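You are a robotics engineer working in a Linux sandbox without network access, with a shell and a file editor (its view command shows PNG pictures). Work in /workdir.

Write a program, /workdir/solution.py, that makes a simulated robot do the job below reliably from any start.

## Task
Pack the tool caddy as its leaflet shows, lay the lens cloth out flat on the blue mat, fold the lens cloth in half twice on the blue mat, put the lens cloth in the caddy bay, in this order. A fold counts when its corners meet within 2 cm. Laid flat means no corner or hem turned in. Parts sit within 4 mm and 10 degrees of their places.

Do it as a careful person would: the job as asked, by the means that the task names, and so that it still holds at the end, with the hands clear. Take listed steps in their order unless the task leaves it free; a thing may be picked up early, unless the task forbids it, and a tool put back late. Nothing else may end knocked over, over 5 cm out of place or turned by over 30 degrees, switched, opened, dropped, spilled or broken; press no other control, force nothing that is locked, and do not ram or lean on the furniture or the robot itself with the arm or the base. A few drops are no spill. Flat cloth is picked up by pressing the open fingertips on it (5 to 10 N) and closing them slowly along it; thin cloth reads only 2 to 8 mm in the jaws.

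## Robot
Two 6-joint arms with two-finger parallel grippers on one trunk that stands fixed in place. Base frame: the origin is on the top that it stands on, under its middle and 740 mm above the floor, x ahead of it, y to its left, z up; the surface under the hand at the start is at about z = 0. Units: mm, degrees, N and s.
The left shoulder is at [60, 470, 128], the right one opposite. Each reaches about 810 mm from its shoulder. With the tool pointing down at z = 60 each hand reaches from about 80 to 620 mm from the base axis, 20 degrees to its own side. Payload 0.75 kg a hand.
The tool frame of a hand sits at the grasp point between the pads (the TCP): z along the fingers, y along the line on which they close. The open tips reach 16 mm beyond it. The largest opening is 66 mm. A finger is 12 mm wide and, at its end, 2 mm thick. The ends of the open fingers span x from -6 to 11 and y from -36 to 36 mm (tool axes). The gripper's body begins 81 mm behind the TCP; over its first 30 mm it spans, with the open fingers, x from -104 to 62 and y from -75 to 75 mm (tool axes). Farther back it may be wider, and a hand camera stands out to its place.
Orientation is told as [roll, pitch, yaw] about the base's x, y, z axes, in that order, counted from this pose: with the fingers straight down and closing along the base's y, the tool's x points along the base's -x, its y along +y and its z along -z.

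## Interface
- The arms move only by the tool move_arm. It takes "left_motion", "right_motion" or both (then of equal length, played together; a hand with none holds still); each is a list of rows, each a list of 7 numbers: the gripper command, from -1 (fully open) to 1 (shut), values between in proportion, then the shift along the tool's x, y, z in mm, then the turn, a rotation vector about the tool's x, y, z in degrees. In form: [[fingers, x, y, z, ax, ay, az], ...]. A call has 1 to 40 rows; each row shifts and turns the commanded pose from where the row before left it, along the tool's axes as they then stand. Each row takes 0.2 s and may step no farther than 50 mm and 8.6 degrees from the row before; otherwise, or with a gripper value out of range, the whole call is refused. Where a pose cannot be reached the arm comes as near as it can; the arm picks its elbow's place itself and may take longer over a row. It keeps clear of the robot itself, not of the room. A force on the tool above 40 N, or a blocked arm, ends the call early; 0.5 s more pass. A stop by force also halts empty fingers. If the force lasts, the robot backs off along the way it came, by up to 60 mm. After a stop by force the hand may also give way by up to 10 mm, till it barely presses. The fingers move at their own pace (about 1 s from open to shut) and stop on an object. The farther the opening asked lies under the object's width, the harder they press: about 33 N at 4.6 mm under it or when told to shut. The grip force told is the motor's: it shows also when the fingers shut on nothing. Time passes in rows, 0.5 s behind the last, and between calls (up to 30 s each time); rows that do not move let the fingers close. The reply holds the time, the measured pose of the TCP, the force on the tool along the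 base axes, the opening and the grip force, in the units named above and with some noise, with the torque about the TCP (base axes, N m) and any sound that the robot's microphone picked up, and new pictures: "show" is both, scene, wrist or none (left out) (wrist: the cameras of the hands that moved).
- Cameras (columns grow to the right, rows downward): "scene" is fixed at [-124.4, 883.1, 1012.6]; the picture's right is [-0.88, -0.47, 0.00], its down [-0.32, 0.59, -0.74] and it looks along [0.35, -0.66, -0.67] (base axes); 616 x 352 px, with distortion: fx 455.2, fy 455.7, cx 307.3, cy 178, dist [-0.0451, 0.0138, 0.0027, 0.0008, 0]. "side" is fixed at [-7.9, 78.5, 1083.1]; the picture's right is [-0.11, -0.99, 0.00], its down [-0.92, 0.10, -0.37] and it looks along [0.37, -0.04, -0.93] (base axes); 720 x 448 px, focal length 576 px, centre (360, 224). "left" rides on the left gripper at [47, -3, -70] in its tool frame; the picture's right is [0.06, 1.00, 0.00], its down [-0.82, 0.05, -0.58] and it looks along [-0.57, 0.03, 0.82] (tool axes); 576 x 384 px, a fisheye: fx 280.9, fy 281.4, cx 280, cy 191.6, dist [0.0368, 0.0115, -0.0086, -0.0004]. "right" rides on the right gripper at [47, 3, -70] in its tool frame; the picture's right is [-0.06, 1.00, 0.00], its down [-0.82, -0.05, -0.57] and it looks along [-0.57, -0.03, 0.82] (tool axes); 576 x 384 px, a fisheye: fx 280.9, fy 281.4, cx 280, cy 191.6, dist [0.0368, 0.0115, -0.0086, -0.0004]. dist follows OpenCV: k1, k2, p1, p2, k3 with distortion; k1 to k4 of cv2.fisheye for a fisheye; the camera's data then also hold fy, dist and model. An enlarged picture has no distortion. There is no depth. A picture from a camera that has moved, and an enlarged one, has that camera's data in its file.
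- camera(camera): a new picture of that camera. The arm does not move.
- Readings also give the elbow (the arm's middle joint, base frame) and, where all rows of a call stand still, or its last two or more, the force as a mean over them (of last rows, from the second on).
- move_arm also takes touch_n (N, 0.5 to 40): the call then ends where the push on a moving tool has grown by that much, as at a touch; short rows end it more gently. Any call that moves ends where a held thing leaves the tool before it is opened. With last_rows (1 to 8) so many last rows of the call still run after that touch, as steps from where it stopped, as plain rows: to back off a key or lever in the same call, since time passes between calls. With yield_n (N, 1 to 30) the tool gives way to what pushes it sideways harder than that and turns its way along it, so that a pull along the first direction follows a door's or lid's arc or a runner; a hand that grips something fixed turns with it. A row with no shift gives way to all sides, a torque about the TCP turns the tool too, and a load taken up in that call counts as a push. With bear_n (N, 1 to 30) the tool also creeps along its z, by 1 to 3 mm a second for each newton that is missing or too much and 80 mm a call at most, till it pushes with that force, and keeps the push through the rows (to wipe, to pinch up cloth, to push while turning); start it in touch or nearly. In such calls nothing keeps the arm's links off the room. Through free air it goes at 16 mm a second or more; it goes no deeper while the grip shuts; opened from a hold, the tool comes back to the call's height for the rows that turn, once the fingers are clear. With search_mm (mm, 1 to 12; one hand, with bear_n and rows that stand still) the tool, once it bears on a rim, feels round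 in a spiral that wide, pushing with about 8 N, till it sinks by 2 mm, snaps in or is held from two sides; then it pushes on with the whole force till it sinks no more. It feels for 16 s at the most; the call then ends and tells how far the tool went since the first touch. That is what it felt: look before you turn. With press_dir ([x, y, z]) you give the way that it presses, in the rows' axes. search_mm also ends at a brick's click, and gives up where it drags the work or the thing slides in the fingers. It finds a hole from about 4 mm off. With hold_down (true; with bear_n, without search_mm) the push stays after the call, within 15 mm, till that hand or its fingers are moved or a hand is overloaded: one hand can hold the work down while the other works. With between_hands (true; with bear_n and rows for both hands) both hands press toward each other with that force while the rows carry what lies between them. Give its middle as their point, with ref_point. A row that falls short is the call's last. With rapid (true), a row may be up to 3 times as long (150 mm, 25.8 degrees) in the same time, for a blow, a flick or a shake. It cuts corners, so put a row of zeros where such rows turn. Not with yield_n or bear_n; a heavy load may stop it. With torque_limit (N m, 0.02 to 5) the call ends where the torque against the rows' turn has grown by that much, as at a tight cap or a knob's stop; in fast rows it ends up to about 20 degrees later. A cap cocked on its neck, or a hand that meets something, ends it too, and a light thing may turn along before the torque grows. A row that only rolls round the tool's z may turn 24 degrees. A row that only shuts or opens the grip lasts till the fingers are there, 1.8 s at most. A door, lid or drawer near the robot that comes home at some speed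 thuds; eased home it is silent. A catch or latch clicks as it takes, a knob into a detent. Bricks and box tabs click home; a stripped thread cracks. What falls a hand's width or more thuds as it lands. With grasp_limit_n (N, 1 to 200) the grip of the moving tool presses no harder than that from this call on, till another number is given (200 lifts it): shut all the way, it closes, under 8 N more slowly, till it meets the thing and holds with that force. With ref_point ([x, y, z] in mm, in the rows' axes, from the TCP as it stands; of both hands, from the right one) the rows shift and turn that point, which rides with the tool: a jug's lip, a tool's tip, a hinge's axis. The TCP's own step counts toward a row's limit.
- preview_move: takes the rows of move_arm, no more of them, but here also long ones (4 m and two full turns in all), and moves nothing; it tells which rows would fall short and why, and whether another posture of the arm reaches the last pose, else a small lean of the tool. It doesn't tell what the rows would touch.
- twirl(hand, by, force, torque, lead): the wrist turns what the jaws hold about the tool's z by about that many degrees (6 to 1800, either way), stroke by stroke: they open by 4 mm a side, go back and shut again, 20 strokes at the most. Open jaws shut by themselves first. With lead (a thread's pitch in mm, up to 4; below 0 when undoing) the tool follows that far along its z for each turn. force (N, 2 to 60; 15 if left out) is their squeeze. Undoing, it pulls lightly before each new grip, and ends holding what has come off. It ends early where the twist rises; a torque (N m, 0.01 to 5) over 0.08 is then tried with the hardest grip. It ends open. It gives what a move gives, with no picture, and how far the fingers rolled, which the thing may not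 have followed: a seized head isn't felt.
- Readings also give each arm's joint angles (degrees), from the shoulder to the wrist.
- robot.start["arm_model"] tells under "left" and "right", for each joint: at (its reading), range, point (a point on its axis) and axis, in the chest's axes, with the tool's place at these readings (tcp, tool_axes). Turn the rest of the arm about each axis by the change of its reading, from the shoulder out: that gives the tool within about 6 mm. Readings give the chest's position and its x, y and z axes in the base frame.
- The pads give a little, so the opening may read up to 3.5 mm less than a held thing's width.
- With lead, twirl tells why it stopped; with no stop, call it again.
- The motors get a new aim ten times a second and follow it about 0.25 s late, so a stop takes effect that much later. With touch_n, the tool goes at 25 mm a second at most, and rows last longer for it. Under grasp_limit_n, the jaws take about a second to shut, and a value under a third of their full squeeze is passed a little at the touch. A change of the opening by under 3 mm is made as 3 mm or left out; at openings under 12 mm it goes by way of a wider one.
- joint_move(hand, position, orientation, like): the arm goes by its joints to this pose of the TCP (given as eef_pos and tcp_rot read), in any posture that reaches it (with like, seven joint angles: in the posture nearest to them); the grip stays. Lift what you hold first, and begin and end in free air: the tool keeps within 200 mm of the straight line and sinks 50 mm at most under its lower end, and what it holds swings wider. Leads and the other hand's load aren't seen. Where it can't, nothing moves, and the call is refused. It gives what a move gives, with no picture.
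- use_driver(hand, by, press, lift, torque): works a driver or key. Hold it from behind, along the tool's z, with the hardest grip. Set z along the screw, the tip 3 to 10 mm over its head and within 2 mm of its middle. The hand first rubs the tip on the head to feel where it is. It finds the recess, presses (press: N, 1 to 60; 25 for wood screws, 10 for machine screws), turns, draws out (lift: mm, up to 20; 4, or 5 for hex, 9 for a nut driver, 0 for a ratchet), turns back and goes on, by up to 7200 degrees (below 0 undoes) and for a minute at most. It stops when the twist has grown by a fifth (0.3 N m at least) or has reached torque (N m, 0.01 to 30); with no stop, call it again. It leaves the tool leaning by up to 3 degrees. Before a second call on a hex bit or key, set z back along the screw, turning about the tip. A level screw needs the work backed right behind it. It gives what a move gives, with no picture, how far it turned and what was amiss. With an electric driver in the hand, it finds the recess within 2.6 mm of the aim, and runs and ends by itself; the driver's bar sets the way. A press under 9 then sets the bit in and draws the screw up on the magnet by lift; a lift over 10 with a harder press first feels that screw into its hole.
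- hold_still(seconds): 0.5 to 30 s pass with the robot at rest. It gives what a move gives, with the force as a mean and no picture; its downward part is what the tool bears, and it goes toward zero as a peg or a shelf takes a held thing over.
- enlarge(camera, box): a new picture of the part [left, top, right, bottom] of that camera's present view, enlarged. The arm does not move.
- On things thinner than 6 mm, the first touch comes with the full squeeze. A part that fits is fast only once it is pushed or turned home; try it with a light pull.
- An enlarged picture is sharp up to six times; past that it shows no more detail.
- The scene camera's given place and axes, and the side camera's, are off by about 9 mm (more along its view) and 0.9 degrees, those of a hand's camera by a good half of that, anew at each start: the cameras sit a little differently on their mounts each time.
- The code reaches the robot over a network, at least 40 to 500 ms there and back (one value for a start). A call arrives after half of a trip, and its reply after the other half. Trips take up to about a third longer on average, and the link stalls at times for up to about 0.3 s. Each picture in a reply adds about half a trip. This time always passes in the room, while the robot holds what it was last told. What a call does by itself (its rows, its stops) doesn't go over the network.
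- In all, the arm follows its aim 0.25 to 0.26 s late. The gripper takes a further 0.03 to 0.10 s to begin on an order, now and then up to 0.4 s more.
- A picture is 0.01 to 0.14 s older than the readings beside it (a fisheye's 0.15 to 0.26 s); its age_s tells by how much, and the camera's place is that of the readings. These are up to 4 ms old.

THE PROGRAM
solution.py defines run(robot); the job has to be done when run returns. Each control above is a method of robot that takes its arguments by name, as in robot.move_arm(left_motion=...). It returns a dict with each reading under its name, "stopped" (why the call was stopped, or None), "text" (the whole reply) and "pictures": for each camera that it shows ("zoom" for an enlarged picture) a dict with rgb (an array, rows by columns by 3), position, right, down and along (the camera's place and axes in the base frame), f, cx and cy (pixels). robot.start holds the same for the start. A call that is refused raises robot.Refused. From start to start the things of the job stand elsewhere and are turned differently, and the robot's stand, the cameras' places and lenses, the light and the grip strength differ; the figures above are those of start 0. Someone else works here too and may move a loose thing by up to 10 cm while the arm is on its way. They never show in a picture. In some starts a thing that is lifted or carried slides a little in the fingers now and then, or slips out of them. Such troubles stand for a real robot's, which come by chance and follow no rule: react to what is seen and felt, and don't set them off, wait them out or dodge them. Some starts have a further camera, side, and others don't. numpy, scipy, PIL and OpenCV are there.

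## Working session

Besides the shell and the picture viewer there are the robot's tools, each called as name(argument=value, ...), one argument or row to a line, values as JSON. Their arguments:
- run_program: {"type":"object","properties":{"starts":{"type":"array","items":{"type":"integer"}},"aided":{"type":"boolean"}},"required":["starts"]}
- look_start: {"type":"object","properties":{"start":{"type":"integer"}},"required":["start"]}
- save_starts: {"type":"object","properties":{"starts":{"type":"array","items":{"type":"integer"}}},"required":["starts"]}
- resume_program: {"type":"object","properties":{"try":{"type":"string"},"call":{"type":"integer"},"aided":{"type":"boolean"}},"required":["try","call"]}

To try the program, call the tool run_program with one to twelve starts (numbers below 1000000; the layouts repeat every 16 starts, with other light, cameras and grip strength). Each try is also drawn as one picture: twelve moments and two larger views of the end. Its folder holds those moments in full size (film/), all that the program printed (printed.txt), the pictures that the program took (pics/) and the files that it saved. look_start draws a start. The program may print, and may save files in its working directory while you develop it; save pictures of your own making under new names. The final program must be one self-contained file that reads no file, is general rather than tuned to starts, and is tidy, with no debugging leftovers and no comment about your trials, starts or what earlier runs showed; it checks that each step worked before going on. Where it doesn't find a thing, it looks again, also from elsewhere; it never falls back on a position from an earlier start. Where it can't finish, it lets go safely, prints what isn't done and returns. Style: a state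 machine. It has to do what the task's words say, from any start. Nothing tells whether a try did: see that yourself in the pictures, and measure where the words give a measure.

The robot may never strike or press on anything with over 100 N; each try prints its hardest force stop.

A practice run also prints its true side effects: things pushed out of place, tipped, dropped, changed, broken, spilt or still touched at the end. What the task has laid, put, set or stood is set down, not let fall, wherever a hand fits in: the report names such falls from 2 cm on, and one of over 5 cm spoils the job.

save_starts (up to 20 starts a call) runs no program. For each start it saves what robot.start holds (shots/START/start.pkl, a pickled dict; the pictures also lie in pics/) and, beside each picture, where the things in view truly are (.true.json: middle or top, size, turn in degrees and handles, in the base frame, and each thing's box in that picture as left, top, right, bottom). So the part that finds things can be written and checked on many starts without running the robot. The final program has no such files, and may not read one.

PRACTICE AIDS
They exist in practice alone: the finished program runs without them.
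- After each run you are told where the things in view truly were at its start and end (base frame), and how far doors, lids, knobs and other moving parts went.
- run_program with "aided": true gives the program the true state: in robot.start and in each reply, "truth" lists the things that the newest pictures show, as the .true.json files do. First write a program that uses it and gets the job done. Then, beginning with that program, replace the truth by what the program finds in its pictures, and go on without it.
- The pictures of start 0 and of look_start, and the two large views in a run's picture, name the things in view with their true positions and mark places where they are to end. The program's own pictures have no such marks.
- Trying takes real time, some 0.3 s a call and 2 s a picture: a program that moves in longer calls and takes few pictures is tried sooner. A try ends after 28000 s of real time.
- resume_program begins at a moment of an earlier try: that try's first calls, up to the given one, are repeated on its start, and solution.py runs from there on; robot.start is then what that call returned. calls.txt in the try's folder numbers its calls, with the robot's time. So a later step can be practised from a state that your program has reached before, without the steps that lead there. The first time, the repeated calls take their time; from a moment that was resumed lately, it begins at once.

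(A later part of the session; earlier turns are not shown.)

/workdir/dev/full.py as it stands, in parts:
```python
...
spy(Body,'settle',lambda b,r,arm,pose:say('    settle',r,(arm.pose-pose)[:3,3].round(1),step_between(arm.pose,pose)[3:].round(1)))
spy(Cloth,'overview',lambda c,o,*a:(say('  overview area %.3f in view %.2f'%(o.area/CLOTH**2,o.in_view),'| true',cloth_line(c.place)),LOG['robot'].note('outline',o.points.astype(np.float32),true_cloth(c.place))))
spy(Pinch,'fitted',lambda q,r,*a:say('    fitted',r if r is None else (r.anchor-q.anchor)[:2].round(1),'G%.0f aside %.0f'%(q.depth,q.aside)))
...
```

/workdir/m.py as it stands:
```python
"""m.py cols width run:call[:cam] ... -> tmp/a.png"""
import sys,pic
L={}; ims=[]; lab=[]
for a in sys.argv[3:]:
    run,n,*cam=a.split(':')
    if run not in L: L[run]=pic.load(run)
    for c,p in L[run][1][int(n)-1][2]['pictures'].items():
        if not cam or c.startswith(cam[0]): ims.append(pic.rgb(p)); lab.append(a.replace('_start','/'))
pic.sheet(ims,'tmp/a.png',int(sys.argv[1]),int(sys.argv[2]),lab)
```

run_program(
  starts=[32,33,34,35,36,37,38,39,40,41,42,43],
  aided=true,
)

```text
start 32: the program ran to its end; ended at 989 s after 334 calls; force stops 0; side effects: none; picture: runs/036_start32/film.png
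truly, at the start (base frame, mm): solder pump middle [511.0, -397.0, 11.0], turned 91.0 degrees; tip pack middle [489.0, -264.0, 17.0], turned 170.0 degrees; pocket multimeter middle [224.0, -276.0, 15.0], turned -86.0 degrees; meter battery middle [436.0, -285.0, 24.0], turned -5.0 degrees; meter battery middle [322.0, -268.0, 24.0], turned 44.0 degrees; flux bottle middle [621.0, -468.0, 39.0], turned 178.0 degrees; solder spool middle [91.0, -232.0, 15.0], turned -4.0 degrees; tip cleaner middle [152.0, -346.0, 14.0], turned 83.0 degrees; wire spool middle [394.0, -521.0, 17.0], turned -64.0 degrees; wire spool middle [547.0, -254.0, 17.0], turned -142.0 degrees; lens cloth middle [325.0, -440.0, 11.0], its own corners [[203.0, -391.0, 1.0], [212.0, -504.0, 1.0], [451.0, -471.0, 1.0], [439.0, -394.0, 1.0]], 42% lying open; blue mat top [370.0, 190.0, 2.0], turned -90.0 degrees; caddy bay top [482.0, -90.0, 7.0], turned -90.0 degrees; diode box middle [380.0, 395.0, 11.0], turned -86.0 degrees; brown mailer right inner wall middle [320.0, 478.0, 2.0], turned to 0.0 degrees (shut 90.0, open 0.0); brown mailer right back ear middle [402.0, 551.0, 2.0], turned to 0.0 degrees (shut 90.0, open 0.0)
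truly, at the end (base frame, mm): solder pump middle [238.0, -70.0, 24.0], turned -90.0 degrees; tip pack middle [238.0, -167.0, 29.0], turned 89.0 degrees; pocket multimeter middle [294.0, -37.0, 27.0], turned -90.0 degrees; meter battery middle [294.0, -131.0, 36.0], turned 90.0 degrees; meter battery middle [293.0, -101.0, 36.0], turned 90.0 degrees; flux bottle middle [293.0, -170.0, 51.0], turned -136.0 degrees; solder spool middle [361.0, -16.0, 27.0], turned -36.0 degrees; tip cleaner middle [361.0, -69.0, 26.0], turned 73.0 degrees; wire spool middle [361.0, -120.0, 29.0], turned -14.0 degrees; wire spool middle [362.0, -167.0, 29.0], turned -133.0 degrees; lens cloth middle [353.0, 154.0, 4.0], its own corners [[431.0, 285.0, 3.0], [226.0, 273.0, 6.0], [244.0, 25.0, 4.0], [468.0, 66.0, 3.0]], 94% lying open; blue mat top [370.0, 190.0, 2.0], turned -90.0 degrees; caddy bay top [482.0, -90.0, 7.0], turned -90.0 degrees; tool caddy middle [392.0, -90.0, 14.0], turned -90.0 degrees; diode box middle [380.0, 395.0, 11.0], turned -86.0 degrees; relay box middle [270.0, 395.0, 11.0], turned -90.0 degrees
truly, parts that move: brown mailer right inner wall turns from 90 (shut) to 0 (open) degrees: 0 at the start, 0 to 0 on the way, 0 at the end; brown mailer right back ear turns from 90 (shut) to 0 (open) degrees: 0 at the start, 0 to 0 on the way, 0 at the end
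FAILED the cloth could not be laid out flat
FAILED the cloth's hem is out of reach
{'survey': 3, 'solder spool': 3, 'multimeter*': 2, 'fetch': 2, 'lift': 3, 'smooth': 8} 989

start 33: the program ran to its end; ended at 976 s after 317 calls; force stops 2, the hardest at 40 N; side effects: none; picture: runs/036_start33/film.png
truly, at the start (base frame, mm): solder pump middle [423.0, -408.0, 11.0], turned -97.0 degrees; tip pack middle [538.0, -457.0, 17.0], turned 162.0 degrees; pocket multimeter middle [241.0, -380.0, 15.0], turned -46.0 degrees; meter battery middle [639.0, -443.0, 24.0], turned -21.0 degrees; meter battery middle [576.0, -504.0, 24.0], turned -34.0 degrees; flux bottle middle [545.0, -392.0, 39.0], turned -72.0 degrees; solder spool middle [342.0, -369.0, 15.0], turned 3.0 degrees; tip cleaner middle [347.0, -437.0, 14.0], turned 28.0 degrees; wire spool middle [484.0, -616.0, 17.0], turned 62.0 degrees; wire spool middle [668.0, -600.0, 17.0], turned -53.0 degrees; lens cloth middle [302.0, -583.0, 9.0], its own corners [[179.0, -535.0, 1.0], [191.0, -646.0, 1.0], [429.0, -610.0, 1.0], [415.0, -529.0, 1.0]], 42% lying open; blue mat top [370.0, 90.0, 2.0], turned -90.0 degrees; caddy bay top [482.0, -190.0, 7.0], turned -90.0 degrees; brown mailer right back ear middle [402.0, 451.0, 2.0], turned to 0.0 degrees (shut 90.0, open 0.0); brown mailer right outer wall middle [320.0, 442.0, 2.0], turned to -0.0 degrees (shut 90.0, open 0.0); brown mailer right lid wing middle [485.0, 462.0, 2.0], turned to 0.0 degrees (shut 90.0, open 0.0)
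truly, at the end (base frame, mm): solder pump middle [239.0, -166.0, 23.0], turned -90.0 degrees; tip pack middle [239.0, -266.0, 29.0], turned -90.0 degrees; pocket multimeter middle [294.0, -137.0, 27.0], turned -90.0 degrees; meter battery middle [293.0, -199.0, 36.0], turned -90.0 degrees; meter battery middle [293.0, -229.0, 36.0], turned 90.0 degrees; flux bottle middle [293.0, -268.0, 51.0], turned -24.0 degrees; solder spool middle [361.0, -115.0, 27.0], turned 33.0 degrees; tip cleaner middle [362.0, -168.0, 26.0], turned 58.0 degrees; wire spool middle [361.0, -218.0, 29.0], turned 134.0 degrees; wire spool middle [360.0, -267.0, 29.0], turned -2.0 degrees; lens cloth middle [455.0, 24.0, 7.0], its own corners [[510.0, 175.0, 3.0], [340.0, 91.0, 6.0], [399.0, -75.0, 1.0], [399.0, -29.0, 3.0]], 55% lying open; blue mat top [370.0, 90.0, 2.0], turned -90.0 degrees; caddy bay top [482.0, -190.0, 7.0], turned -90.0 degrees; tool caddy middle [392.0, -189.0, 14.0], turned -90.0 degrees; diode box middle [380.0, 295.0, 11.0], turned -86.0 degrees; relay box middle [270.0, 295.0, 11.0], turned -90.0 degrees
truly, parts that move: brown mailer right back ear turns from 90 (shut) to 0 (open) degrees: 0 at the start, 0 to 0 on the way, 0 at the end; brown mailer right outer wall turns from 90 (shut) to 0 (open) degrees: -0 at the start, -0 to -0 on the way, -0 at the end; brown mailer right lid wing turns from 90 (shut) to 0 (open) degrees: 0 at the start, 0 to 0 on the way, 0 at the end; brown mailer right wall top turns from 90 (shut) to 0 (open) degrees: 0 at the start, 0 to 0 on the way, 0 at the end; brown mailer right inner wall turns from 90 (shut) to 0 (open) degrees: 0 at the start, 0 to 0 on the way, 0 at the end
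FAILED the cloth could not be laid out flat
{'red spool': 2, 'fetch': 3, 'lift': 5, 'smooth': 8} 975

start 34: the program ran to its end; ended at 905 s after 269 calls; force stops 1, the hardest at 40 N; side effects: none; picture: runs/036_start34/film.png
truly, at the start (base frame, mm): solder pump middle [673.0, -513.0, 11.0], turned -151.0 degrees; tip pack middle [537.0, -615.0, 17.0], turned -52.0 degrees; pocket multimeter middle [336.0, -388.0, 15.0], turned -175.0 degrees; meter battery middle [278.0, -460.0, 24.0], turned -153.0 degrees; meter battery middle [532.0, -348.0, 24.0], turned -49.0 degrees; flux bottle middle [455.0, -381.0, 39.0], turned 19.0 degrees; solder spool middle [510.0, -482.0, 15.0], turned 141.0 degrees; tip cleaner middle [68.0, -244.0, 14.0], turned 169.0 degrees; wire spool middle [421.0, -461.0, 17.0], turned 30.0 degrees; wire spool middle [499.0, -559.0, 17.0], turned -15.0 degrees; lens cloth middle [309.0, -583.0, 11.0], its own corners [[191.0, -524.0, 1.0], [191.0, -637.0, 1.0], [432.0, -622.0, 1.0], [426.0, -541.0, 1.0]], 42% lying open; blue mat top [370.0, 90.0, 2.0], turned -90.0 degrees; caddy bay top [482.0, -190.0, 7.0], turned -90.0 degrees; brown mailer right back ear middle [401.0, 452.0, 2.0], turned to 0.0 degrees (shut 90.0, open 0.0); brown mailer right outer wall middle [320.0, 443.0, 2.0], turned to -0.0 degrees (shut 90.0, open 0.0); brown mailer right lid wing middle [485.0, 462.0, 2.0], turned to 0.0 degrees (shut 90.0, open 0.0)
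truly, at the end (base frame, mm): solder pump middle [238.0, -167.0, 23.0], turned -90.0 degrees; tip pack middle [239.0, -267.0, 29.0], turned -90.0 degrees; pocket multimeter middle [293.0, -138.0, 27.0], turned -90.0 degrees; meter battery middle [294.0, -232.0, 36.0], turned -90.0 degrees; meter battery middle [294.0, -200.0, 36.0], turned -90.0 degrees; flux bottle middle [295.0, -268.0, 51.0], turned 49.0 degrees; solder spool middle [361.0, -115.0, 27.0], turned -167.0 degrees; tip cleaner middle [362.0, -170.0, 26.0], turned 119.0 degrees; wire spool middle [361.0, -220.0, 29.0], turned 82.0 degrees; wire spool middle [361.0, -268.0, 29.0], turned 35.0 degrees; lens cloth middle [391.0, 26.0, 4.0], its own corners [[494.0, 158.0, 3.0], [275.0, 142.0, 6.0], [283.0, -103.0, 1.0], [480.0, -58.0, 3.0]], 88% lying open; blue mat top [370.0, 90.0, 2.0], turned -90.0 degrees; caddy bay top [482.0, -190.0, 7.0], turned -90.0 degrees; tool caddy middle [392.0, -190.0, 14.0], turned -90.0 degrees; diode box middle [380.0, 295.0, 11.0], turned -86.0 degrees; relay box middle [270.0, 295.0, 11.0], turned -90.0 degrees
truly, parts that move: brown mailer right back ear turns from 90 (shut) to 0 (open) degrees: 0 at the start, 0 to 0 on the way, 0 at the end; brown mailer right outer wall turns from 90 (shut) to 0 (open) degrees: -0 at the start, -0 to -0 on the way, -0 at the end; brown mailer right lid wing turns from 90 (shut) to 0 (open) degrees: 0 at the start, 0 to 0 on the way, 0 at the end; brown mailer right wall top turns from 90 (shut) to 0 (open) degrees: 0 at the start, 0 to 0 on the way, 0 at the end; brown mailer right inner wall turns from 90 (shut) to 0 (open) degrees: 0 at the start, 0 to 0 on the way, 0 at the end; brown mailer right front ear turns from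 90 (shut) to 0 (open) degrees: -0 at the start, -0 to -0 on the way, -0 at the end
FAILED the cloth could not be laid out flat
FAILED the cloth's hem is out of reach
{'smooth': 8} 904

start 35: the program ran to its end; ended at 916 s after 306 calls; force stops 0; side effects: none; picture: runs/036_start35/film.png
truly, at the start (base frame, mm): solder pump middle [458.0, -351.0, 11.0], turned -91.0 degrees; tip pack middle [427.0, -565.0, 17.0], turned 172.0 degrees; pocket multimeter middle [121.0, -300.0, 15.0], turned -65.0 degrees; meter battery middle [501.0, -456.0, 24.0], turned 43.0 degrees; meter battery middle [531.0, -319.0, 24.0], turned -20.0 degrees; flux bottle middle [398.0, -382.0, 39.0], turned 126.0 degrees; solder spool middle [323.0, -344.0, 15.0], turned 113.0 degrees; tip cleaner middle [507.0, -389.0, 14.0], turned 89.0 degrees; wire spool middle [353.0, -282.0, 17.0], turned -88.0 degrees; wire spool middle [652.0, -392.0, 17.0], turned 71.0 degrees; lens cloth middle [330.0, -523.0, 12.0], its own corners [[204.0, -484.0, 1.0], [224.0, -597.0, 1.0], [458.0, -541.0, 1.0], [439.0, -465.0, 1.0]], 42% lying open; blue mat top [370.0, 140.0, 2.0], turned -90.0 degrees; caddy bay top [482.0, -140.0, 7.0], turned -90.0 degrees; brown mailer right back ear middle [402.0, 501.0, 2.0], turned to 0.0 degrees (shut 90.0, open 0.0); brown mailer right wall top middle [320.0, 460.0, 2.0], turned to 0.0 degrees (shut 90.0, open 0.0); brown mailer right outer wall middle [320.0, 492.0, 2.0], turned to -0.0 degrees (shut 90.0, open 0.0)
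truly, at the end (base frame, mm): solder pump middle [239.0, -119.0, 24.0], turned -90.0 degrees; tip pack middle [238.0, -217.0, 29.0], turned -90.0 degrees; pocket multimeter middle [294.0, -89.0, 27.0], turned -90.0 degrees; meter battery middle [294.0, -180.0, 36.0], turned 90.0 degrees; meter battery middle [293.0, -150.0, 36.0], turned 90.0 degrees; flux bottle middle [294.0, -219.0, 51.0], turned 157.0 degrees; solder spool middle [361.0, -66.0, 27.0], turned 143.0 degrees; tip cleaner middle [362.0, -119.0, 26.0], turned 139.0 degrees; wire spool middle [362.0, -169.0, 29.0], turned 43.0 degrees; wire spool middle [362.0, -218.0, 29.0], turned 102.0 degrees; lens cloth middle [468.0, -141.0, 11.0], its own corners [[515.0, -79.0, 19.0], [513.0, -82.0, 8.0], [526.0, -82.0, 16.0], [511.0, -67.0, 8.0]], 27% lying open; blue mat top [370.0, 140.0, 2.0], turned -90.0 degrees; caddy bay top [482.0, -140.0, 7.0], turned -90.0 degrees; brown mailer right inner wall middle [320.0, 428.0, 2.0], turned to 0.0 degrees (shut 90.0, open 0.0); brown mailer right wall top middle [320.0, 460.0, 2.0], turned to 0.0 degrees (shut 90.0, open 0.0); brown mailer right outer wall middle [320.0, 492.0, 2.0], turned to -0.0 degrees (shut 90.0, open 0.0)
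truly, parts that move: brown mailer right back ear turns from 90 (shut) to 0 (open) degrees: 0 at the start, 0 to 0 on the way, 0 at the end; brown mailer right wall top turns from 90 (shut) to 0 (open) degrees: 0 at the start, 0 to 0 on the way, 0 at the end; brown mailer right outer wall turns from 90 (shut) to 0 (open) degrees: -0 at the start, -0 to -0 on the way, -0 at the end; brown mailer right inner wall turns from 90 (shut) to 0 (open) degrees: 0 at the start, 0 to 0 on the way, 0 at the end
{'survey': 2, 'multimeter': 2, 'smooth': 2} 916

start 36: the program ran to its end; ended at 808 s after 270 calls; force stops 1, the hardest at 40 N; side effects: none; picture: runs/036_start36/film.png
truly, at the start (base frame, mm): solder pump middle [493.0, -337.0, 11.0], turned -108.0 degrees; tip pack middle [680.0, -432.0, 17.0], turned -110.0 degrees; pocket multimeter middle [138.0, -254.0, 15.0], turned 172.0 degrees; meter battery middle [424.0, -335.0, 24.0], turned 77.0 degrees; meter battery middle [663.0, -506.0, 24.0], turned 47.0 degrees; flux bottle middle [621.0, -559.0, 39.0], turned -159.0 degrees; solder spool middle [341.0, -307.0, 15.0], turned -98.0 degrees; tip cleaner middle [235.0, -310.0, 14.0], turned 118.0 degrees; wire spool middle [517.0, -540.0, 17.0], turned -167.0 degrees; wire spool middle [473.0, -475.0, 17.0], turned -99.0 degrees; lens cloth middle [300.0, -533.0, 11.0], its own corners [[177.0, -484.0, 1.0], [188.0, -598.0, 1.0], [426.0, -560.0, 1.0], [413.0, -481.0, 1.0]], 42% lying open; blue mat top [370.0, 140.0, 2.0], turned -90.0 degrees; caddy bay top [482.0, -140.0, 7.0], turned -90.0 degrees; tool caddy middle [392.0, -140.0, 14.0], turned -90.0 degrees; relay box middle [270.0, 345.0, 11.0], turned -90.0 degrees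; diode box middle [380.0, 345.0, 11.0], turned -86.0 degrees
truly, at the end (base frame, mm): solder pump middle [239.0, -117.0, 23.0], turned -91.0 degrees; tip pack middle [240.0, -216.0, 29.0], turned -90.0 degrees; pocket multimeter middle [294.0, -88.0, 27.0], turned -90.0 degrees; meter battery middle [295.0, -181.0, 36.0], turned 90.0 degrees; meter battery middle [294.0, -150.0, 36.0], turned 90.0 degrees; flux bottle middle [295.0, -218.0, 51.0], turned -109.0 degrees; solder spool middle [361.0, -66.0, 27.0], turned -68.0 degrees; tip cleaner middle [362.0, -120.0, 26.0], turned 117.0 degrees; wire spool middle [362.0, -169.0, 29.0], turned -97.0 degrees; wire spool middle [362.0, -217.0, 29.0], turned -49.0 degrees; lens cloth middle [422.0, 75.0, 5.0], its own corners [[496.0, 204.0, 3.0], [322.0, 195.0, 6.0], [304.0, -38.0, 1.0], [500.0, -10.0, 3.0]], 79% lying open; blue mat top [370.0, 140.0, 2.0], turned -90.0 degrees; caddy bay top [482.0, -140.0, 7.0], turned -90.0 degrees; tool caddy middle [392.0, -140.0, 14.0], turned -90.0 degrees; relay box middle [270.0, 345.0, 11.0], turned -90.0 degrees; diode box middle [380.0, 345.0, 11.0], turned -86.0 degrees
truly, parts that move: brown mailer right inner wall turns from 90 (shut) to 0 (open) degrees: 0 at the start, 0 to 0 on the way, 0 at the end; brown mailer right wall top turns from 90 (shut) to 0 (open) degrees: 0 at the start, 0 to 0 on the way, 0 at the end; brown mailer right outer wall turns from 90 (shut) to 0 (open) degrees: -0 at the start, -0 to -0 on the way, -0 at the end
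FAILED the cloth could not be laid out flat
FAILED the cloth's hem is out of reach
{'survey': 2, 'tip cleaner': 2, 'fetch': 2, 'lift': 2, 'smooth': 8} 808

start 37: the program ran to its end; ended at 1024 s after 338 calls; force stops 1, the hardest at 40 N; side effects: none; picture: runs/036_start37/film.png
truly, at the start (base frame, mm): solder pump middle [439.0, -313.0, 11.0], turned -93.0 degrees; tip pack middle [446.0, -495.0, 17.0], turned -10.0 degrees; pocket multimeter middle [310.0, -254.0, 15.0], turned -165.0 degrees; meter battery middle [184.0, -344.0, 24.0], turned -108.0 degrees; meter battery middle [538.0, -531.0, 24.0], turned 104.0 degrees; flux bottle middle [673.0, -387.0, 39.0], turned -160.0 degrees; solder spool middle [126.0, -315.0, 15.0], turned 118.0 degrees; tip cleaner middle [507.0, -291.0, 14.0], turned -162.0 degrees; wire spool middle [527.0, -421.0, 17.0], turned -87.0 degrees; wire spool middle [576.0, -388.0, 17.0], turned 83.0 degrees; lens cloth middle [298.0, -471.0, 12.0], its own corners [[179.0, -413.0, 1.0], [181.0, -527.0, 1.0], [422.0, -507.0, 1.0], [414.0, -428.0, 1.0]], 42% lying open; blue mat top [370.0, 190.0, 2.0], turned -90.0 degrees; caddy bay top [482.0, -90.0, 7.0], turned -90.0 degrees; diode box middle [380.0, 395.0, 11.0], turned -86.0 degrees; brown mailer right inner wall middle [320.0, 478.0, 2.0], turned to 0.0 degrees (shut 90.0, open 0.0); brown mailer right back ear middle [402.0, 551.0, 2.0], turned to 0.0 degrees (shut 90.0, open 0.0)
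truly, at the end (base frame, mm): solder pump middle [239.0, -67.0, 23.0], turned -90.0 degrees; tip pack middle [240.0, -166.0, 29.0], turned 90.0 degrees; pocket multimeter middle [294.0, -37.0, 27.0], turned -90.0 degrees; meter battery middle [294.0, -130.0, 36.0], turned -90.0 degrees; meter battery middle [293.0, -100.0, 36.0], turned -90.0 degrees; flux bottle middle [294.0, -170.0, 51.0], turned -110.0 degrees; solder spool middle [362.0, -14.0, 27.0], turned 109.0 degrees; tip cleaner middle [361.0, -69.0, 26.0], turned -130.0 degrees; wire spool middle [362.0, -118.0, 29.0], turned -16.0 degrees; wire spool middle [362.0, -166.0, 29.0], turned 154.0 degrees; lens cloth middle [470.0, 140.0, 6.0], its own corners [[510.0, 304.0, 8.0], [348.0, 190.0, 6.0], [455.0, 21.0, 43.0], [420.0, 78.0, 3.0]], 59% lying open; blue mat top [370.0, 190.0, 2.0], turned -90.0 degrees; caddy bay top [482.0, -90.0, 7.0], turned -90.0 degrees; tool caddy middle [392.0, -90.0, 14.0], turned -90.0 degrees; relay box middle [270.0, 395.0, 11.0], turned -90.0 degrees; diode box middle [380.0, 395.0, 11.0], turned -86.0 degrees
truly, parts that move: brown mailer right inner wall turns from 90 (shut) to 0 (open) degrees: 0 at the start, 0 to 0 on the way, 0 at the end; brown mailer right back ear turns from 90 (shut) to 0 (open) degrees: 0 at the start, 0 to 0 on the way, 0 at the end
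FAILED the cloth could not be laid out flat
{'right battery*': 2, 'fetch': 2, 'lift': 3, 'smooth': 8} 1023

start 38: the program ran to its end; ended at 766 s after 221 calls; force stops 0; side effects: none; picture: runs/036_start38/film.png
truly, at the start (base frame, mm): solder pump middle [428.0, -392.0, 11.0], turned 4.0 degrees; tip pack middle [570.0, -544.0, 17.0], turned -81.0 degrees; pocket multimeter middle [75.0, -260.0, 15.0], turned -152.0 degrees; meter battery middle [547.0, -495.0, 24.0], turned -94.0 degrees; meter battery middle [462.0, -331.0, 24.0], turned 77.0 degrees; flux bottle middle [492.0, -504.0, 39.0], turned -119.0 degrees; solder spool middle [250.0, -359.0, 15.0], turned 111.0 degrees; tip cleaner middle [645.0, -440.0, 14.0], turned 8.0 degrees; wire spool middle [361.0, -333.0, 17.0], turned -117.0 degrees; wire spool middle [706.0, -495.0, 17.0], turned 53.0 degrees; lens cloth middle [325.0, -540.0, 11.0], its own corners [[203.0, -491.0, 1.0], [212.0, -603.0, 1.0], [452.0, -571.0, 1.0], [439.0, -493.0, 1.0]], 42% lying open; blue mat top [370.0, 90.0, 2.0], turned -90.0 degrees; caddy bay top [482.0, -190.0, 7.0], turned -90.0 degrees; brown mailer right back ear middle [401.0, 452.0, 2.0], turned to 0.0 degrees (shut 90.0, open 0.0); brown mailer right outer wall middle [320.0, 443.0, 2.0], turned to -0.0 degrees (shut 90.0, open 0.0); brown mailer back wall middle [403.0, 560.0, 2.0], turned to -0.0 degrees (shut 90.0, open 0.0)
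truly, at the end (base frame, mm): solder pump middle [239.0, -166.0, 23.0], turned -90.0 degrees; tip pack middle [238.0, -267.0, 29.0], turned -90.0 degrees; pocket multimeter middle [294.0, -139.0, 27.0], turned -90.0 degrees; meter battery middle [294.0, -201.0, 36.0], turned -90.0 degrees; meter battery middle [293.0, -232.0, 36.0], turned 90.0 degrees; flux bottle middle [295.0, -268.0, 51.0], turned -69.0 degrees; solder spool middle [361.0, -116.0, 27.0], turned 141.0 degrees; tip cleaner middle [362.0, -170.0, 26.0], turned 57.0 degrees; wire spool middle [362.0, -219.0, 29.0], turned -107.0 degrees; wire spool middle [361.0, -267.0, 29.0], turned 84.0 degrees; lens cloth middle [152.0, -328.0, 5.0], its own corners [[108.0, -171.0, 1.0], [14.0, -383.0, 4.0], [249.0, -432.0, 4.0], [278.0, -298.0, 19.0]], 70% lying open; blue mat top [370.0, 90.0, 2.0], turned -90.0 degrees; caddy bay top [482.0, -190.0, 7.0], turned -90.0 degrees; tool caddy middle [392.0, -190.0, 14.0], turned -90.0 degrees; relay box middle [270.0, 295.0, 11.0], turned -90.0 degrees; diode box middle [380.0, 295.0, 11.0], turned -86.0 degrees
truly, parts that move: brown mailer right back ear turns from 90 (shut) to 0 (open) degrees: 0 at the start, 0 to 0 on the way, 0 at the end; brown mailer right outer wall turns from 90 (shut) to 0 (open) degrees: -0 at the start, -0 to -0 on the way, -0 at the end; brown mailer back wall turns from 90 (shut) to 0 (open) degrees: -0 at the start, -0 to -0 on the way, -0 at the end; brown mailer right lid wing turns from 90 (shut) to 0 (open) degrees: 0 at the start, 0 to 0 on the way, 0 at the end; brown mailer right wall top turns from 90 (shut) to 0 (open) degrees: 0 at the start, 0 to 0 on the way, 0 at the end; brown mailer right inner wall turns from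 90 (shut) to 0 (open) degrees: 0 at the start, 0 to 0 on the way, 0 at the end
FAILED the cloth could not be laid out flat
{'fetch': 4, 'lift': 6} 765

start 39: the program ran to its end; ended at 1015 s after 292 calls; force stops 0; side effects: none; picture: runs/036_start39/film.png
truly, at the start (base frame, mm): solder pump middle [439.0, -334.0, 11.0], turned 82.0 degrees; tip pack middle [306.0, -396.0, 17.0], turned 36.0 degrees; pocket multimeter middle [261.0, -314.0, 15.0], turned -94.0 degrees; meter battery middle [509.0, -326.0, 24.0], turned 45.0 degrees; meter battery middle [357.0, -298.0, 24.0], turned 82.0 degrees; flux bottle middle [641.0, -431.0, 39.0], turned 127.0 degrees; solder spool middle [94.0, -228.0, 15.0], turned 65.0 degrees; tip cleaner middle [370.0, -390.0, 14.0], turned 106.0 degrees; wire spool middle [550.0, -503.0, 17.0], turned -24.0 degrees; wire spool middle [115.0, -356.0, 17.0], turned 94.0 degrees; lens cloth middle [378.0, -514.0, 11.0], its own corners [[261.0, -452.0, 1.0], [260.0, -566.0, 1.0], [501.0, -552.0, 1.0], [495.0, -473.0, 1.0]], 42% lying open; blue mat top [370.0, 140.0, 2.0], turned -90.0 degrees; caddy bay top [482.0, -140.0, 7.0], turned -90.0 degrees; brown mailer right back ear middle [402.0, 501.0, 2.0], turned to 0.0 degrees (shut 90.0, open 0.0); brown mailer right wall top middle [320.0, 460.0, 2.0], turned to 0.0 degrees (shut 90.0, open 0.0); brown mailer right outer wall middle [320.0, 492.0, 2.0], turned to -0.0 degrees (shut 90.0, open 0.0)
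truly, at the end (base frame, mm): solder pump middle [238.0, -118.0, 23.0], turned -90.0 degrees; tip pack middle [238.0, -218.0, 29.0], turned 90.0 degrees; pocket multimeter middle [294.0, -88.0, 27.0], turned -90.0 degrees; meter battery middle [293.0, -151.0, 36.0], turned 90.0 degrees; meter battery middle [293.0, -181.0, 36.0], turned 90.0 degrees; flux bottle middle [294.0, -218.0, 51.0], turned 178.0 degrees; solder spool middle [361.0, -65.0, 27.0], turned 35.0 degrees; tip cleaner middle [361.0, -120.0, 26.0], turned 136.0 degrees; wire spool middle [361.0, -170.0, 29.0], turned 26.0 degrees; wire spool middle [363.0, -216.0, 29.0], turned 44.0 degrees; lens cloth middle [393.0, 103.0, 5.0], its own corners [[506.0, 227.0, 3.0], [272.0, 211.0, 6.0], [286.0, -28.0, 3.0], [523.0, 19.0, 4.0]], 89% lying open; blue mat top [370.0, 140.0, 2.0], turned -90.0 degrees; caddy bay top [482.0, -140.0, 7.0], turned -90.0 degrees; tool caddy middle [392.0, -140.0, 14.0], turned -90.0 degrees; relay box middle [270.0, 345.0, 11.0], turned -90.0 degrees; diode box middle [380.0, 345.0, 11.0], turned -86.0 degrees
truly, parts that move: brown mailer right back ear turns from 90 (shut) to 0 (open) degrees: 0 at the start, 0 to 0 on the way, 0 at the end; brown mailer right wall top turns from 90 (shut) to 0 (open) degrees: 0 at the start, 0 to 0 on the way, 0 at the end; brown mailer right outer wall turns from 90 (shut) to 0 (open) degrees: -0 at the start, -0 to -0 on the way, -0 at the end; brown mailer right inner wall turns from 90 (shut) to 0 (open) degrees: 0 at the start, 0 to 0 on the way, 0 at the end
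FAILED the cloth could not be laid out flat
FAILED the cloth's hem is out of reach
{'black spool': 3, 'smooth': 8} 1014

start 40: the program ran to its end; ended at 1037 s after 332 calls; force stops 0; side effects: none; picture: runs/036_start40/film.png
truly, at the start (base frame, mm): solder pump middle [470.0, -367.0, 11.0], turned 78.0 degrees; tip pack middle [584.0, -387.0, 17.0], turned -149.0 degrees; pocket multimeter middle [124.0, -284.0, 15.0], turned 83.0 degrees; meter battery middle [560.0, -307.0, 24.0], turned -111.0 degrees; meter battery middle [500.0, -496.0, 24.0], turned 76.0 degrees; flux bottle middle [313.0, -312.0, 39.0], turned 57.0 degrees; solder spool middle [238.0, -386.0, 15.0], turned 105.0 degrees; tip cleaner middle [534.0, -448.0, 14.0], turned 95.0 degrees; wire spool middle [319.0, -378.0, 17.0], turned -98.0 degrees; wire spool middle [373.0, -300.0, 17.0], turned -118.0 degrees; lens cloth middle [325.0, -490.0, 11.0], its own corners [[203.0, -441.0, 1.0], [212.0, -553.0, 1.0], [451.0, -521.0, 1.0], [439.0, -443.0, 1.0]], 42% lying open; blue mat top [370.0, 140.0, 2.0], turned -90.0 degrees; caddy bay top [482.0, -140.0, 7.0], turned -90.0 degrees; brown mailer right back ear middle [401.0, 502.0, 2.0], turned to 0.0 degrees (shut 90.0, open 0.0); brown mailer right wall top middle [320.0, 460.0, 2.0], turned to 0.0 degrees (shut 90.0, open 0.0); brown mailer right outer wall middle [320.0, 493.0, 2.0], turned to -0.0 degrees (shut 90.0, open 0.0)
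truly, at the end (base frame, mm): solder pump middle [239.0, -118.0, 23.0], turned -90.0 degrees; tip pack middle [239.0, -217.0, 29.0], turned -89.0 degrees; pocket multimeter middle [293.0, -88.0, 27.0], turned -90.0 degrees; meter battery middle [294.0, -150.0, 36.0], turned -88.0 degrees; meter battery middle [293.0, -181.0, 36.0], turned 90.0 degrees; flux bottle middle [294.0, -220.0, 51.0], turned 66.0 degrees; solder spool middle [362.0, -65.0, 27.0], turned 150.0 degrees; tip cleaner middle [362.0, -119.0, 26.0], turned 147.0 degrees; wire spool middle [362.0, -169.0, 29.0], turned -28.0 degrees; wire spool middle [361.0, -216.0, 29.0], turned -89.0 degrees; lens cloth middle [476.0, -134.0, 12.0], its own corners [[540.0, -77.0, 18.0], [533.0, -79.0, 8.0], [529.0, -80.0, 11.0], [514.0, -56.0, 9.0]], 26% lying open; blue mat top [370.0, 140.0, 2.0], turned -90.0 degrees; caddy bay top [482.0, -140.0, 7.0], turned -90.0 degrees; brown mailer right inner wall middle [320.0, 428.0, 2.0], turned to 0.0 degrees (shut 90.0, open 0.0); brown mailer right wall top middle [320.0, 460.0, 2.0], turned to 0.0 degrees (shut 90.0, open 0.0); brown mailer right outer wall middle [320.0, 493.0, 2.0], turned to -0.0 degrees (shut 90.0, open 0.0)
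truly, parts that move: brown mailer right back ear turns from 90 (shut) to 0 (open) degrees: 0 at the start, 0 to 0 on the way, 0 at the end; brown mailer right wall top turns from 90 (shut) to 0 (open) degrees: 0 at the start, 0 to 0 on the way, 0 at the end; brown mailer right outer wall turns from 90 (shut) to 0 (open) degrees: -0 at the start, -0 to -0 on the way, -0 at the end; brown mailer right inner wall turns from 90 (shut) to 0 (open) degrees: 0 at the start, 0 to 0 on the way, 0 at the end
{'survey': 2, 'solder spool': 2, 'right battery*': 2, 'fetch': 2, 'lift': 3} 1036

start 41: the program ran to its end; ended at 619 s after 202 calls; force stops 0; side effects: none; picture: runs/036_start41/film.png
truly, at the start (base frame, mm): solder pump middle [665.0, -552.0, 11.0], turned -173.0 degrees; tip pack middle [323.0, -399.0, 17.0], turned -56.0 degrees; pocket multimeter middle [221.0, -340.0, 15.0], turned -83.0 degrees; meter battery middle [703.0, -412.0, 24.0], turned 19.0 degrees; meter battery middle [469.0, -289.0, 24.0], turned 171.0 degrees; flux bottle middle [571.0, -417.0, 39.0], turned 147.0 degrees; solder spool middle [321.0, -322.0, 15.0], turned -98.0 degrees; tip cleaner middle [405.0, -302.0, 14.0], turned 166.0 degrees; wire spool middle [474.0, -344.0, 17.0], turned 62.0 degrees; wire spool middle [107.0, -250.0, 17.0], turned 90.0 degrees; lens cloth middle [342.0, -510.0, 11.0], its own corners [[214.0, -481.0, 1.0], [240.0, -590.0, 1.0], [471.0, -520.0, 1.0], [446.0, -444.0, 1.0]], 42% lying open; blue mat top [370.0, 140.0, 2.0], turned -90.0 degrees; caddy bay top [482.0, -140.0, 7.0], turned -90.0 degrees; brown mailer right back ear middle [402.0, 501.0, 2.0], turned to 0.0 degrees (shut 90.0, open 0.0); brown mailer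 right wall top middle [320.0, 460.0, 2.0], turned to 0.0 degrees (shut 90.0, open 0.0); brown mailer right outer wall middle [320.0, 492.0, 2.0], turned to -0.0 degrees (shut 90.0, open 0.0)
truly, at the end (base frame, mm): solder pump middle [238.0, -118.0, 23.0], turned -90.0 degrees; tip pack middle [239.0, -217.0, 29.0], turned -90.0 degrees; pocket multimeter middle [294.0, -89.0, 27.0], turned -90.0 degrees; meter battery middle [293.0, -150.0, 36.0], turned 90.0 degrees; meter battery middle [294.0, -182.0, 36.0], turned -90.0 degrees; flux bottle middle [294.0, -219.0, 51.0], turned -163.0 degrees; solder spool middle [362.0, -66.0, 27.0], turned -89.0 degrees; tip cleaner middle [362.0, -120.0, 26.0], turned -164.0 degrees; wire spool middle [362.0, -169.0, 29.0], turned 52.0 degrees; wire spool middle [361.0, -217.0, 29.0], turned 59.0 degrees; lens cloth middle [333.0, 121.0, 4.0], its own corners [[445.0, 260.0, 3.0], [214.0, 236.0, 6.0], [222.0, -9.0, 4.0], [457.0, 13.0, 3.0]], 96% lying open; blue mat top [370.0, 140.0, 2.0], turned -90.0 degrees; caddy bay top [482.0, -140.0, 7.0], turned -90.0 degrees; tool caddy middle [392.0, -140.0, 14.0], turned -90.0 degrees; diode box middle [380.0, 345.0, 11.0], turned -86.0 degrees; relay box middle [270.0, 345.0, 11.0], turned -90.0 degrees
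truly, parts that move: brown mailer right back ear turns from 90 (shut) to 0 (open) degrees: 0 at the start, 0 to 0 on the way, 0 at the end; brown mailer right wall top turns from 90 (shut) to 0 (open) degrees: 0 at the start, 0 to 0 on the way, 0 at the end; brown mailer right outer wall turns from 90 (shut) to 0 (open) degrees: -0 at the start, -0 to -0 on the way, -0 at the end; brown mailer right inner wall turns from 90 (shut) to 0 (open) degrees: 0 at the start, 0 to 0 on the way, 0 at the end
FAILED the cloth's hem is out of reach
{'fetch': 2, 'lift': 2} 618

start 42: the program ran to its end; ended at 1025 s after 388 calls; force stops 1, the hardest at 43 N; side effects: none; picture: runs/036_start42/film.png
truly, at the start (base frame, mm): solder pump middle [454.0, -391.0, 11.0], turned -110.0 degrees; tip pack middle [676.0, -612.0, 17.0], turned -11.0 degrees; pocket multimeter middle [246.0, -396.0, 15.0], turned -95.0 degrees; meter battery middle [545.0, -490.0, 24.0], turned -90.0 degrees; meter battery middle [504.0, -570.0, 24.0], turned 35.0 degrees; flux bottle middle [529.0, -356.0, 39.0], turned 111.0 degrees; solder spool middle [171.0, -322.0, 15.0], turned -121.0 degrees; tip cleaner middle [320.0, -366.0, 14.0], turned -164.0 degrees; wire spool middle [383.0, -432.0, 17.0], turned -123.0 degrees; wire spool middle [643.0, -500.0, 17.0], turned -51.0 degrees; lens cloth middle [322.0, -588.0, 11.0], its own corners [[198.0, -543.0, 1.0], [211.0, -655.0, 1.0], [449.0, -612.0, 1.0], [433.0, -534.0, 1.0]], 42% lying open; blue mat top [370.0, 90.0, 2.0], turned -90.0 degrees; caddy bay top [482.0, -190.0, 7.0], turned -90.0 degrees; brown mailer right back ear middle [402.0, 451.0, 2.0], turned to 0.0 degrees (shut 90.0, open 0.0);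 brown mailer right outer wall middle [320.0, 442.0, 2.0], turned to -0.0 degrees (shut 90.0, open 0.0); brown mailer right lid wing middle [485.0, 462.0, 2.0], turned to 0.0 degrees (shut 90.0, open 0.0)
truly, at the end (base frame, mm): solder pump middle [240.0, -167.0, 23.0], turned -90.0 degrees; tip pack middle [239.0, -266.0, 29.0], turned 90.0 degrees; pocket multimeter middle [294.0, -137.0, 27.0], turned -90.0 degrees; meter battery middle [294.0, -230.0, 36.0], turned -90.0 degrees; meter battery middle [294.0, -199.0, 36.0], turned 90.0 degrees; flux bottle middle [294.0, -269.0, 51.0], turned 143.0 degrees; solder spool middle [362.0, -115.0, 27.0], turned -136.0 degrees; tip cleaner middle [362.0, -169.0, 26.0], turned -153.0 degrees; wire spool middle [363.0, -219.0, 29.0], turned -73.0 degrees; wire spool middle [362.0, -267.0, 29.0], turned -21.0 degrees; lens cloth middle [475.0, -188.0, 12.0], its own corners [[527.0, -110.0, 10.0], [532.0, -144.0, 8.0], [526.0, -145.0, 10.0], [514.0, -108.0, 15.0]], 28% lying open; blue mat top [370.0, 90.0, 2.0], turned -90.0 degrees; caddy bay top [483.0, -189.0, 7.0], turned -90.0 degrees; brown mailer right outer wall middle [320.0, 442.0, 2.0], turned to -0.0 degrees (shut 90.0, open 0.0); brown mailer right wall top middle [320.0, 410.0, 2.0], turned to 0.0 degrees (shut 90.0, open 0.0); brown mailer right inner wall middle [320.0, 378.0, 2.0], turned to 0.0 degrees (shut 90.0, open 0.0)
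truly, parts that move: brown mailer right back ear turns from 90 (shut) to 0 (open) degrees: 0 at the start, 0 to 0 on the way, 0 at the end; brown mailer right outer wall turns from 90 (shut) to 0 (open) degrees: -0 at the start, -0 to -0 on the way, -0 at the end; brown mailer right lid wing turns from 90 (shut) to 0 (open) degrees: 0 at the start, 0 to 0 on the way, 0 at the end; brown mailer right wall top turns from 90 (shut) to 0 (open) degrees: 0 at the start, 0 to 0 on the way, 0 at the end; brown mailer right inner wall turns from 90 (shut) to 0 (open) degrees: 0 at the start, 0 to 0 on the way, 0 at the end
{'left battery*': 2, 'solder pump*': 3, 'lift': 3} 1024

start 43: the program ran to its end; ended at 914 s after 300 calls; force stops 0; side effects: none; picture: runs/036_start43/film.png
truly, at the start (base frame, mm): solder pump middle [515.0, -421.0, 11.0], turned -103.0 degrees; tip pack middle [507.0, -288.0, 17.0], turned 39.0 degrees; pocket multimeter middle [235.0, -405.0, 15.0], turned -176.0 degrees; meter battery middle [461.0, -546.0, 24.0], turned 19.0 degrees; meter battery middle [436.0, -306.0, 24.0], turned -179.0 degrees; flux bottle middle [627.0, -496.0, 39.0], turned 161.0 degrees; solder spool middle [362.0, -303.0, 15.0], turned 58.0 degrees; tip cleaner middle [427.0, -408.0, 14.0], turned -114.0 degrees; wire spool middle [698.0, -419.0, 17.0], turned 56.0 degrees; wire spool middle [146.0, -327.0, 17.0], turned 158.0 degrees; lens cloth middle [325.0, -490.0, 11.0], its own corners [[203.0, -441.0, 1.0], [212.0, -554.0, 1.0], [451.0, -521.0, 1.0], [439.0, -444.0, 1.0]], 42% lying open; blue mat top [370.0, 140.0, 2.0], turned -90.0 degrees; caddy bay top [482.0, -140.0, 7.0], turned -90.0 degrees; brown mailer right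 back ear middle [402.0, 501.0, 2.0], turned to 0.0 degrees (shut 90.0, open 0.0); brown mailer right wall top middle [320.0, 460.0, 2.0], turned to 0.0 degrees (shut 90.0, open 0.0); brown mailer right outer wall middle [320.0, 492.0, 2.0], turned to -0.0 degrees (shut 90.0, open 0.0)
truly, at the end (base frame, mm): solder pump middle [239.0, -118.0, 23.0], turned -90.0 degrees; tip pack middle [239.0, -216.0, 29.0], turned 90.0 degrees; pocket multimeter middle [294.0, -89.0, 27.0], turned -90.0 degrees; meter battery middle [294.0, -182.0, 36.0], turned 90.0 degrees; meter battery middle [294.0, -149.0, 36.0], turned -90.0 degrees; flux bottle middle [294.0, -218.0, 51.0], turned -150.0 degrees; solder spool middle [361.0, -65.0, 27.0], turned 87.0 degrees; tip cleaner middle [361.0, -119.0, 26.0], turned -85.0 degrees; wire spool middle [361.0, -169.0, 29.0], turned 93.0 degrees; wire spool middle [362.0, -216.0, 29.0], turned 148.0 degrees; lens cloth middle [432.0, 86.0, 6.0], its own corners [[422.0, 248.0, 3.0], [271.0, 83.0, 6.0], [465.0, -71.0, 1.0], [484.0, 20.0, 3.0]], 76% lying open; blue mat top [370.0, 140.0, 2.0], turned -90.0 degrees; caddy bay top [482.0, -140.0, 7.0], turned -90.0 degrees; tool caddy middle [392.0, -140.0, 14.0], turned -90.0 degrees; diode box middle [380.0, 345.0, 11.0], turned -86.0 degrees; relay box middle [270.0, 345.0, 11.0], turned -90.0 degrees
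truly, parts that move: brown mailer right back ear turns from 90 (shut) to 0 (open) degrees: 0 at the start, 0 to 0 on the way, 0 at the end; brown mailer right wall top turns from 90 (shut) to 0 (open) degrees: 0 at the start, 0 to 0 on the way, 0 at the end; brown mailer right outer wall turns from 90 (shut) to 0 (open) degrees: -0 at the start, -0 to -0 on the way, -0 at the end; brown mailer right inner wall turns from 90 (shut) to 0 (open) degrees: 0 at the start, 0 to 0 on the way, 0 at the end
FAILED the cloth could not be laid out flat
{'fetch': 2, 'lift': 2, 'smooth': 8} 913
```

```bash
cd /workdir
for s in 32 33 34 35 36 37 38 39 40 41 42 43; do echo "== $s"; grep -v why runs/036_start$s/say.txt | awk '/>> find/{f=1} f' | awk '{print} /<< inspect/{exit}' | grep -E "overview|pinch|<< inspect|stopped|fitted None|plan None" | sed 's/  */ /g; s/overview area/ov/; s/in view//; s/call move_arm stopped: //; s/; the commanded.*//; s/the held thing left the tool/LEFT/' | cut -c1-120 | uniq -c -f1 | sed 's/^ *1 //' | tail -9; done
```

```text
== 32
      9 [228] plan None False
[235] ov 0.820  0.84 | true 153,-170,1 77,-389,4 316,-422,4 341,-264,4 open 0.76 top 23
      3 [235] plan None False
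[239] fitted None G43 aside -70
[243] ov 0.809  0.89 | true 154,-169,1 77,-389,4 316,-422,4 342,-265,4 open 0.77 top 22
      3 [243] plan None False
[251] pinch l at 133,-219,1 G51 o2.3 r at 326,-301,1 G39 o1.6
[267] ov 0.929  1.00 | true 439,298,3 233,290,6 227,48,5 453,61,3 open 0.90 top 24
[267] << inspect lacking 28.3 at 465,100,3 t=744 cpu=1.0
== 33
[211] ov 0.817  0.67 | true 129,-153,1 -6,-344,4 208,-465,2 277,-320,3 open 0.79 top 28
[220] pinch l at 107,-192,1 G42 o2.0 r at 255,-353,1 G40 o7.9
[221] fitted None G45 aside -12
[225] ov 0.788  0.70 | true 125,-151,2 6,-335,4 224,-450,2 269,-325,1 open 0.73 top 31
      9 [225] plan None False
[232] ov 0.772  0.71 | true 164,-139,8 1,-294,4 191,-450,2 269,-326,1 open 0.72 top 29
[241] pinch l at 133,-176,1 G40 o2.2 r at 250,-353,1 G42 o3.5
[256] ov 0.718  1.00 | true 458,217,5 243,150,6 310,-63,3 347,1,3 open 0.70 top 23
[256] << inspect lacking 106.2 at 538,-14,3 t=722 cpu=0.9
== 34
[176] ov 0.442  1.00 | true 195,-525,1 194,-638,1 435,-624,1 429,-543,1 open 0.42 top 41
[184] ov 0.816  0.68 | true 107,-167,1 2,-377,4 235,-439,2 282,-315,20 open 0.75 top 25
      3 [184] plan None False
[193] pinch l at 83,-212,1 G51 o1.8 r at 260,-345,1 G41 o1.8
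[206] ov 0.924  0.99 | true 460,205,3 234,188,6 237,-57,4 451,-22,3 open 0.90 top 24
[206] << inspect lacking 40.0 at 473,13,3 t=636 cpu=0.3
== 35
[173] ov 0.444  1.00 | true 206,-484,1 226,-597,1 460,-541,1 441,-465,1 open 0.42 top 41
[180] ov 0.805  0.71 | true 134,-173,1 50,-391,4 288,-429,3 330,-292,5 open 0.76 top 19
      3 [180] plan None False
[189] pinch l at 116,-218,1 G50 o1.7 r at 306,-327,1 G43 o1.7
[204] ov 0.963  1.00 | true 456,254,3 228,249,6 219,5,4 454,9,3 open 0.93 top 22
[204] << inspect lacking 22.1 at 456,104,3 t=581 cpu=1.0
== 36
[178] ov 0.461  0.97 | true 175,-482,1 185,-596,1 424,-562,1 409,-475,1 open 0.43 top 31
[185] ov 0.863  0.72 | true 115,-193,1 57,-421,4 293,-474,5 320,-304,4 open 0.83 top 21
      9 [185] plan None False
[192] ov 0.857  0.73 | true 139,-168,1 44,-384,4 271,-475,5 319,-302,4 open 0.82 top 25
      3 [192] plan None False
[200] pinch l at 120,-217,1 G51 o2.0 r at 296,-332,1 G38 o1.7
[215] ov 0.946  1.00 | true 455,256,3 227,244,6 221,1,4 452,12,3 open 0.93 top 25
[215] << inspect lacking 26.4 at 456,107,3 t=607 cpu=1.0
== 37
      9 [220] plan None False
[227] ov 0.796  0.83 | true 150,-170,1 74,-393,4 310,-453,5 309,-318,1 open 0.75 top 27
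      3 [227] plan None False
[231] fitted None G101 aside -12
[235] ov 0.777  0.89 | true 149,-169,1 74,-393,4 310,-453,5 309,-318,1 open 0.75 top 26
      3 [235] plan None False
[243] pinch l at 134,-215,1 G50 o2.9 r at 316,-337,1 G38 o2.2
[260] ov 0.822  0.79 | true 449,316,15 230,241,6 315,21,18 380,89,3 open 0.74 top 24
[260] << inspect lacking 92.3 at 535,93,3 t=731 cpu=2.7
== 38
[198] ov 0.781  0.68 | true 110,-170,1 20,-382,4 256,-430,4 288,-298,20 open 0.72 top 30
      3 [198] plan None False
[201] fitted None G41 aside -78
[202] OUT OF REACH
[207] ov 0.751  0.80 | true 110,-170,1 20,-382,4 254,-430,3 288,-298,18 open 0.71 top 30
      9 [207] plan None False
[214] ov 0.771  0.68 | true 110,-171,1 19,-382,4 254,-430,4 285,-297,18 open 0.71 top 27
      9 [214] plan None False
[221] ov 0.750  0.69 | true 112,-170,1 19,-382,4 254,-430,4 283,-296,19 open 0.70 top 26
== 39
[181] ov 0.441  1.00 | true 264,-451,1 263,-565,1 504,-551,1 498,-472,1 open 0.42 top 41
[188] ov 0.891  0.66 | true 144,-169,1 52,-384,4 281,-463,5 333,-302,4 open 0.83 top 19
      3 [188] plan None False
[197] pinch l at 123,-212,1 G50 o1.6 r at 308,-334,1 G41 o0.0
[203] pinch r at 323,-328,1 G45 o0.0
[209] pinch r at 319,-348,1 G49 o1.6
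[224] ov 0.893  1.00 | true 457,263,3 228,225,6 266,-20,4 463,38,3 open 0.86 top 32
[224] << inspect lacking 45.8 at 487,80,3 t=730 cpu=0.9
== 40
      9 [185] plan None False
[192] ov 0.882  0.63 | true 139,-173,1 56,-391,4 296,-431,4 325,-271,4 open 0.76 top 24
      3 [192] plan None False
[196] fitted None G101 aside -32
[200] ov 0.839  0.69 | true 140,-173,1 56,-391,4 296,-431,4 325,-271,4 open 0.76 top 24
      3 [200] plan None False
[208] pinch l at 119,-219,1 G51 o2.0 r at 309,-306,1 G39 o2.0
[223] ov 0.991  1.00 | true 459,257,5 231,245,6 223,-1,4 457,8,3 open 0.95 top 15
[223] << inspect lacking 14.8 at 216,241,3 t=703 cpu=1.0
== 41
[163] ov 0.446  1.00 | true 209,-479,1 234,-588,1 465,-519,1 441,-443,1 open 0.42 top 41
[170] ov 0.795  0.86 | true 132,-172,11 62,-392,4 301,-417,3 336,-280,5 open 0.75 top 18
      9 [170] plan None False
[177] ov 0.776  0.86 | true 131,-176,1 60,-388,4 301,-417,3 329,-275,4 open 0.73 top 18
      3 [177] plan None False
[184] stopped in row 6 (right hand): LEFT
[187] pinch l at 115,-223,1 G50 o1.5 r at 308,-309,1 G40 o1.8
[202] ov 0.995  1.00 | true 443,261,3 212,238,6 219,-7,4 454,14,3 open 0.96 top 12
[202] << inspect lacking 10.0 at 451,4,3 t=618 cpu=0.9
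== 42
      3 [276] OUT OF REACH
[281] pinch l at 68,-234,1 G75 o0.0
[282] fitted None G80 aside 15
      2 [284] OUT OF REACH
[291] ov 0.746  0.87 | true 110,-174,1 7,-377,4 239,-449,4 280,-305,1 open 0.74 top 27
      3 [291] plan None False
[299] pinch l at 88,-219,1 G50 o1.7 r at 261,-350,1 G41 o2.0
[313] ov 0.991  1.00 | true 439,207,3 211,186,6 216,-59,4 447,-42,3 open 0.94 top 14
[313] << inspect lacking 10.3 at 206,-57,3 t=798 cpu=1.0
== 43
[191] ov 0.455  1.00 | true 202,-447,1 209,-559,1 449,-531,1 437,-451,1 open 0.43 top 39
[198] ov 0.816  0.69 | true 132,-178,1 55,-397,4 295,-432,4 326,-306,4 open 0.75 top 28
      9 [198] plan None False
[205] ov 0.814  0.67 | true 138,-172,1 52,-388,4 291,-430,4 321,-279,4 open 0.74 top 25
      3 [205] plan None False
[214] pinch l at 116,-215,1 G50 o2.1 r at 291,-361,1 G89 o1.8
[228] ov 0.751  1.00 | true 466,237,5 238,223,6 257,-22,5 364,11,3 open 0.72 top 28
[228] << inspect lacking 93.4 at 486,-6,3 t=640 cpu=0.9
```

```bash
cd /workdir && python3 m.py 4 1800 036_start32:243 036_start33:232 036_start34:184 036_start35:180 036_start36:192 036_start37:235 036_start38:198 036_start39:188 036_start40:200 036_start41:177 036_start42:291 036_start43:205 && cp tmp/a.png tmp/b.png && python3 m.py 4 1800 036_start32:267 036_start33:256 036_start34:206 036_start35:204 036_start36:215 036_start37:260 036_start39:224 036_start40:223 036_start41:202 036_start42:313 036_start43:228
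```

```text
(no output)
```

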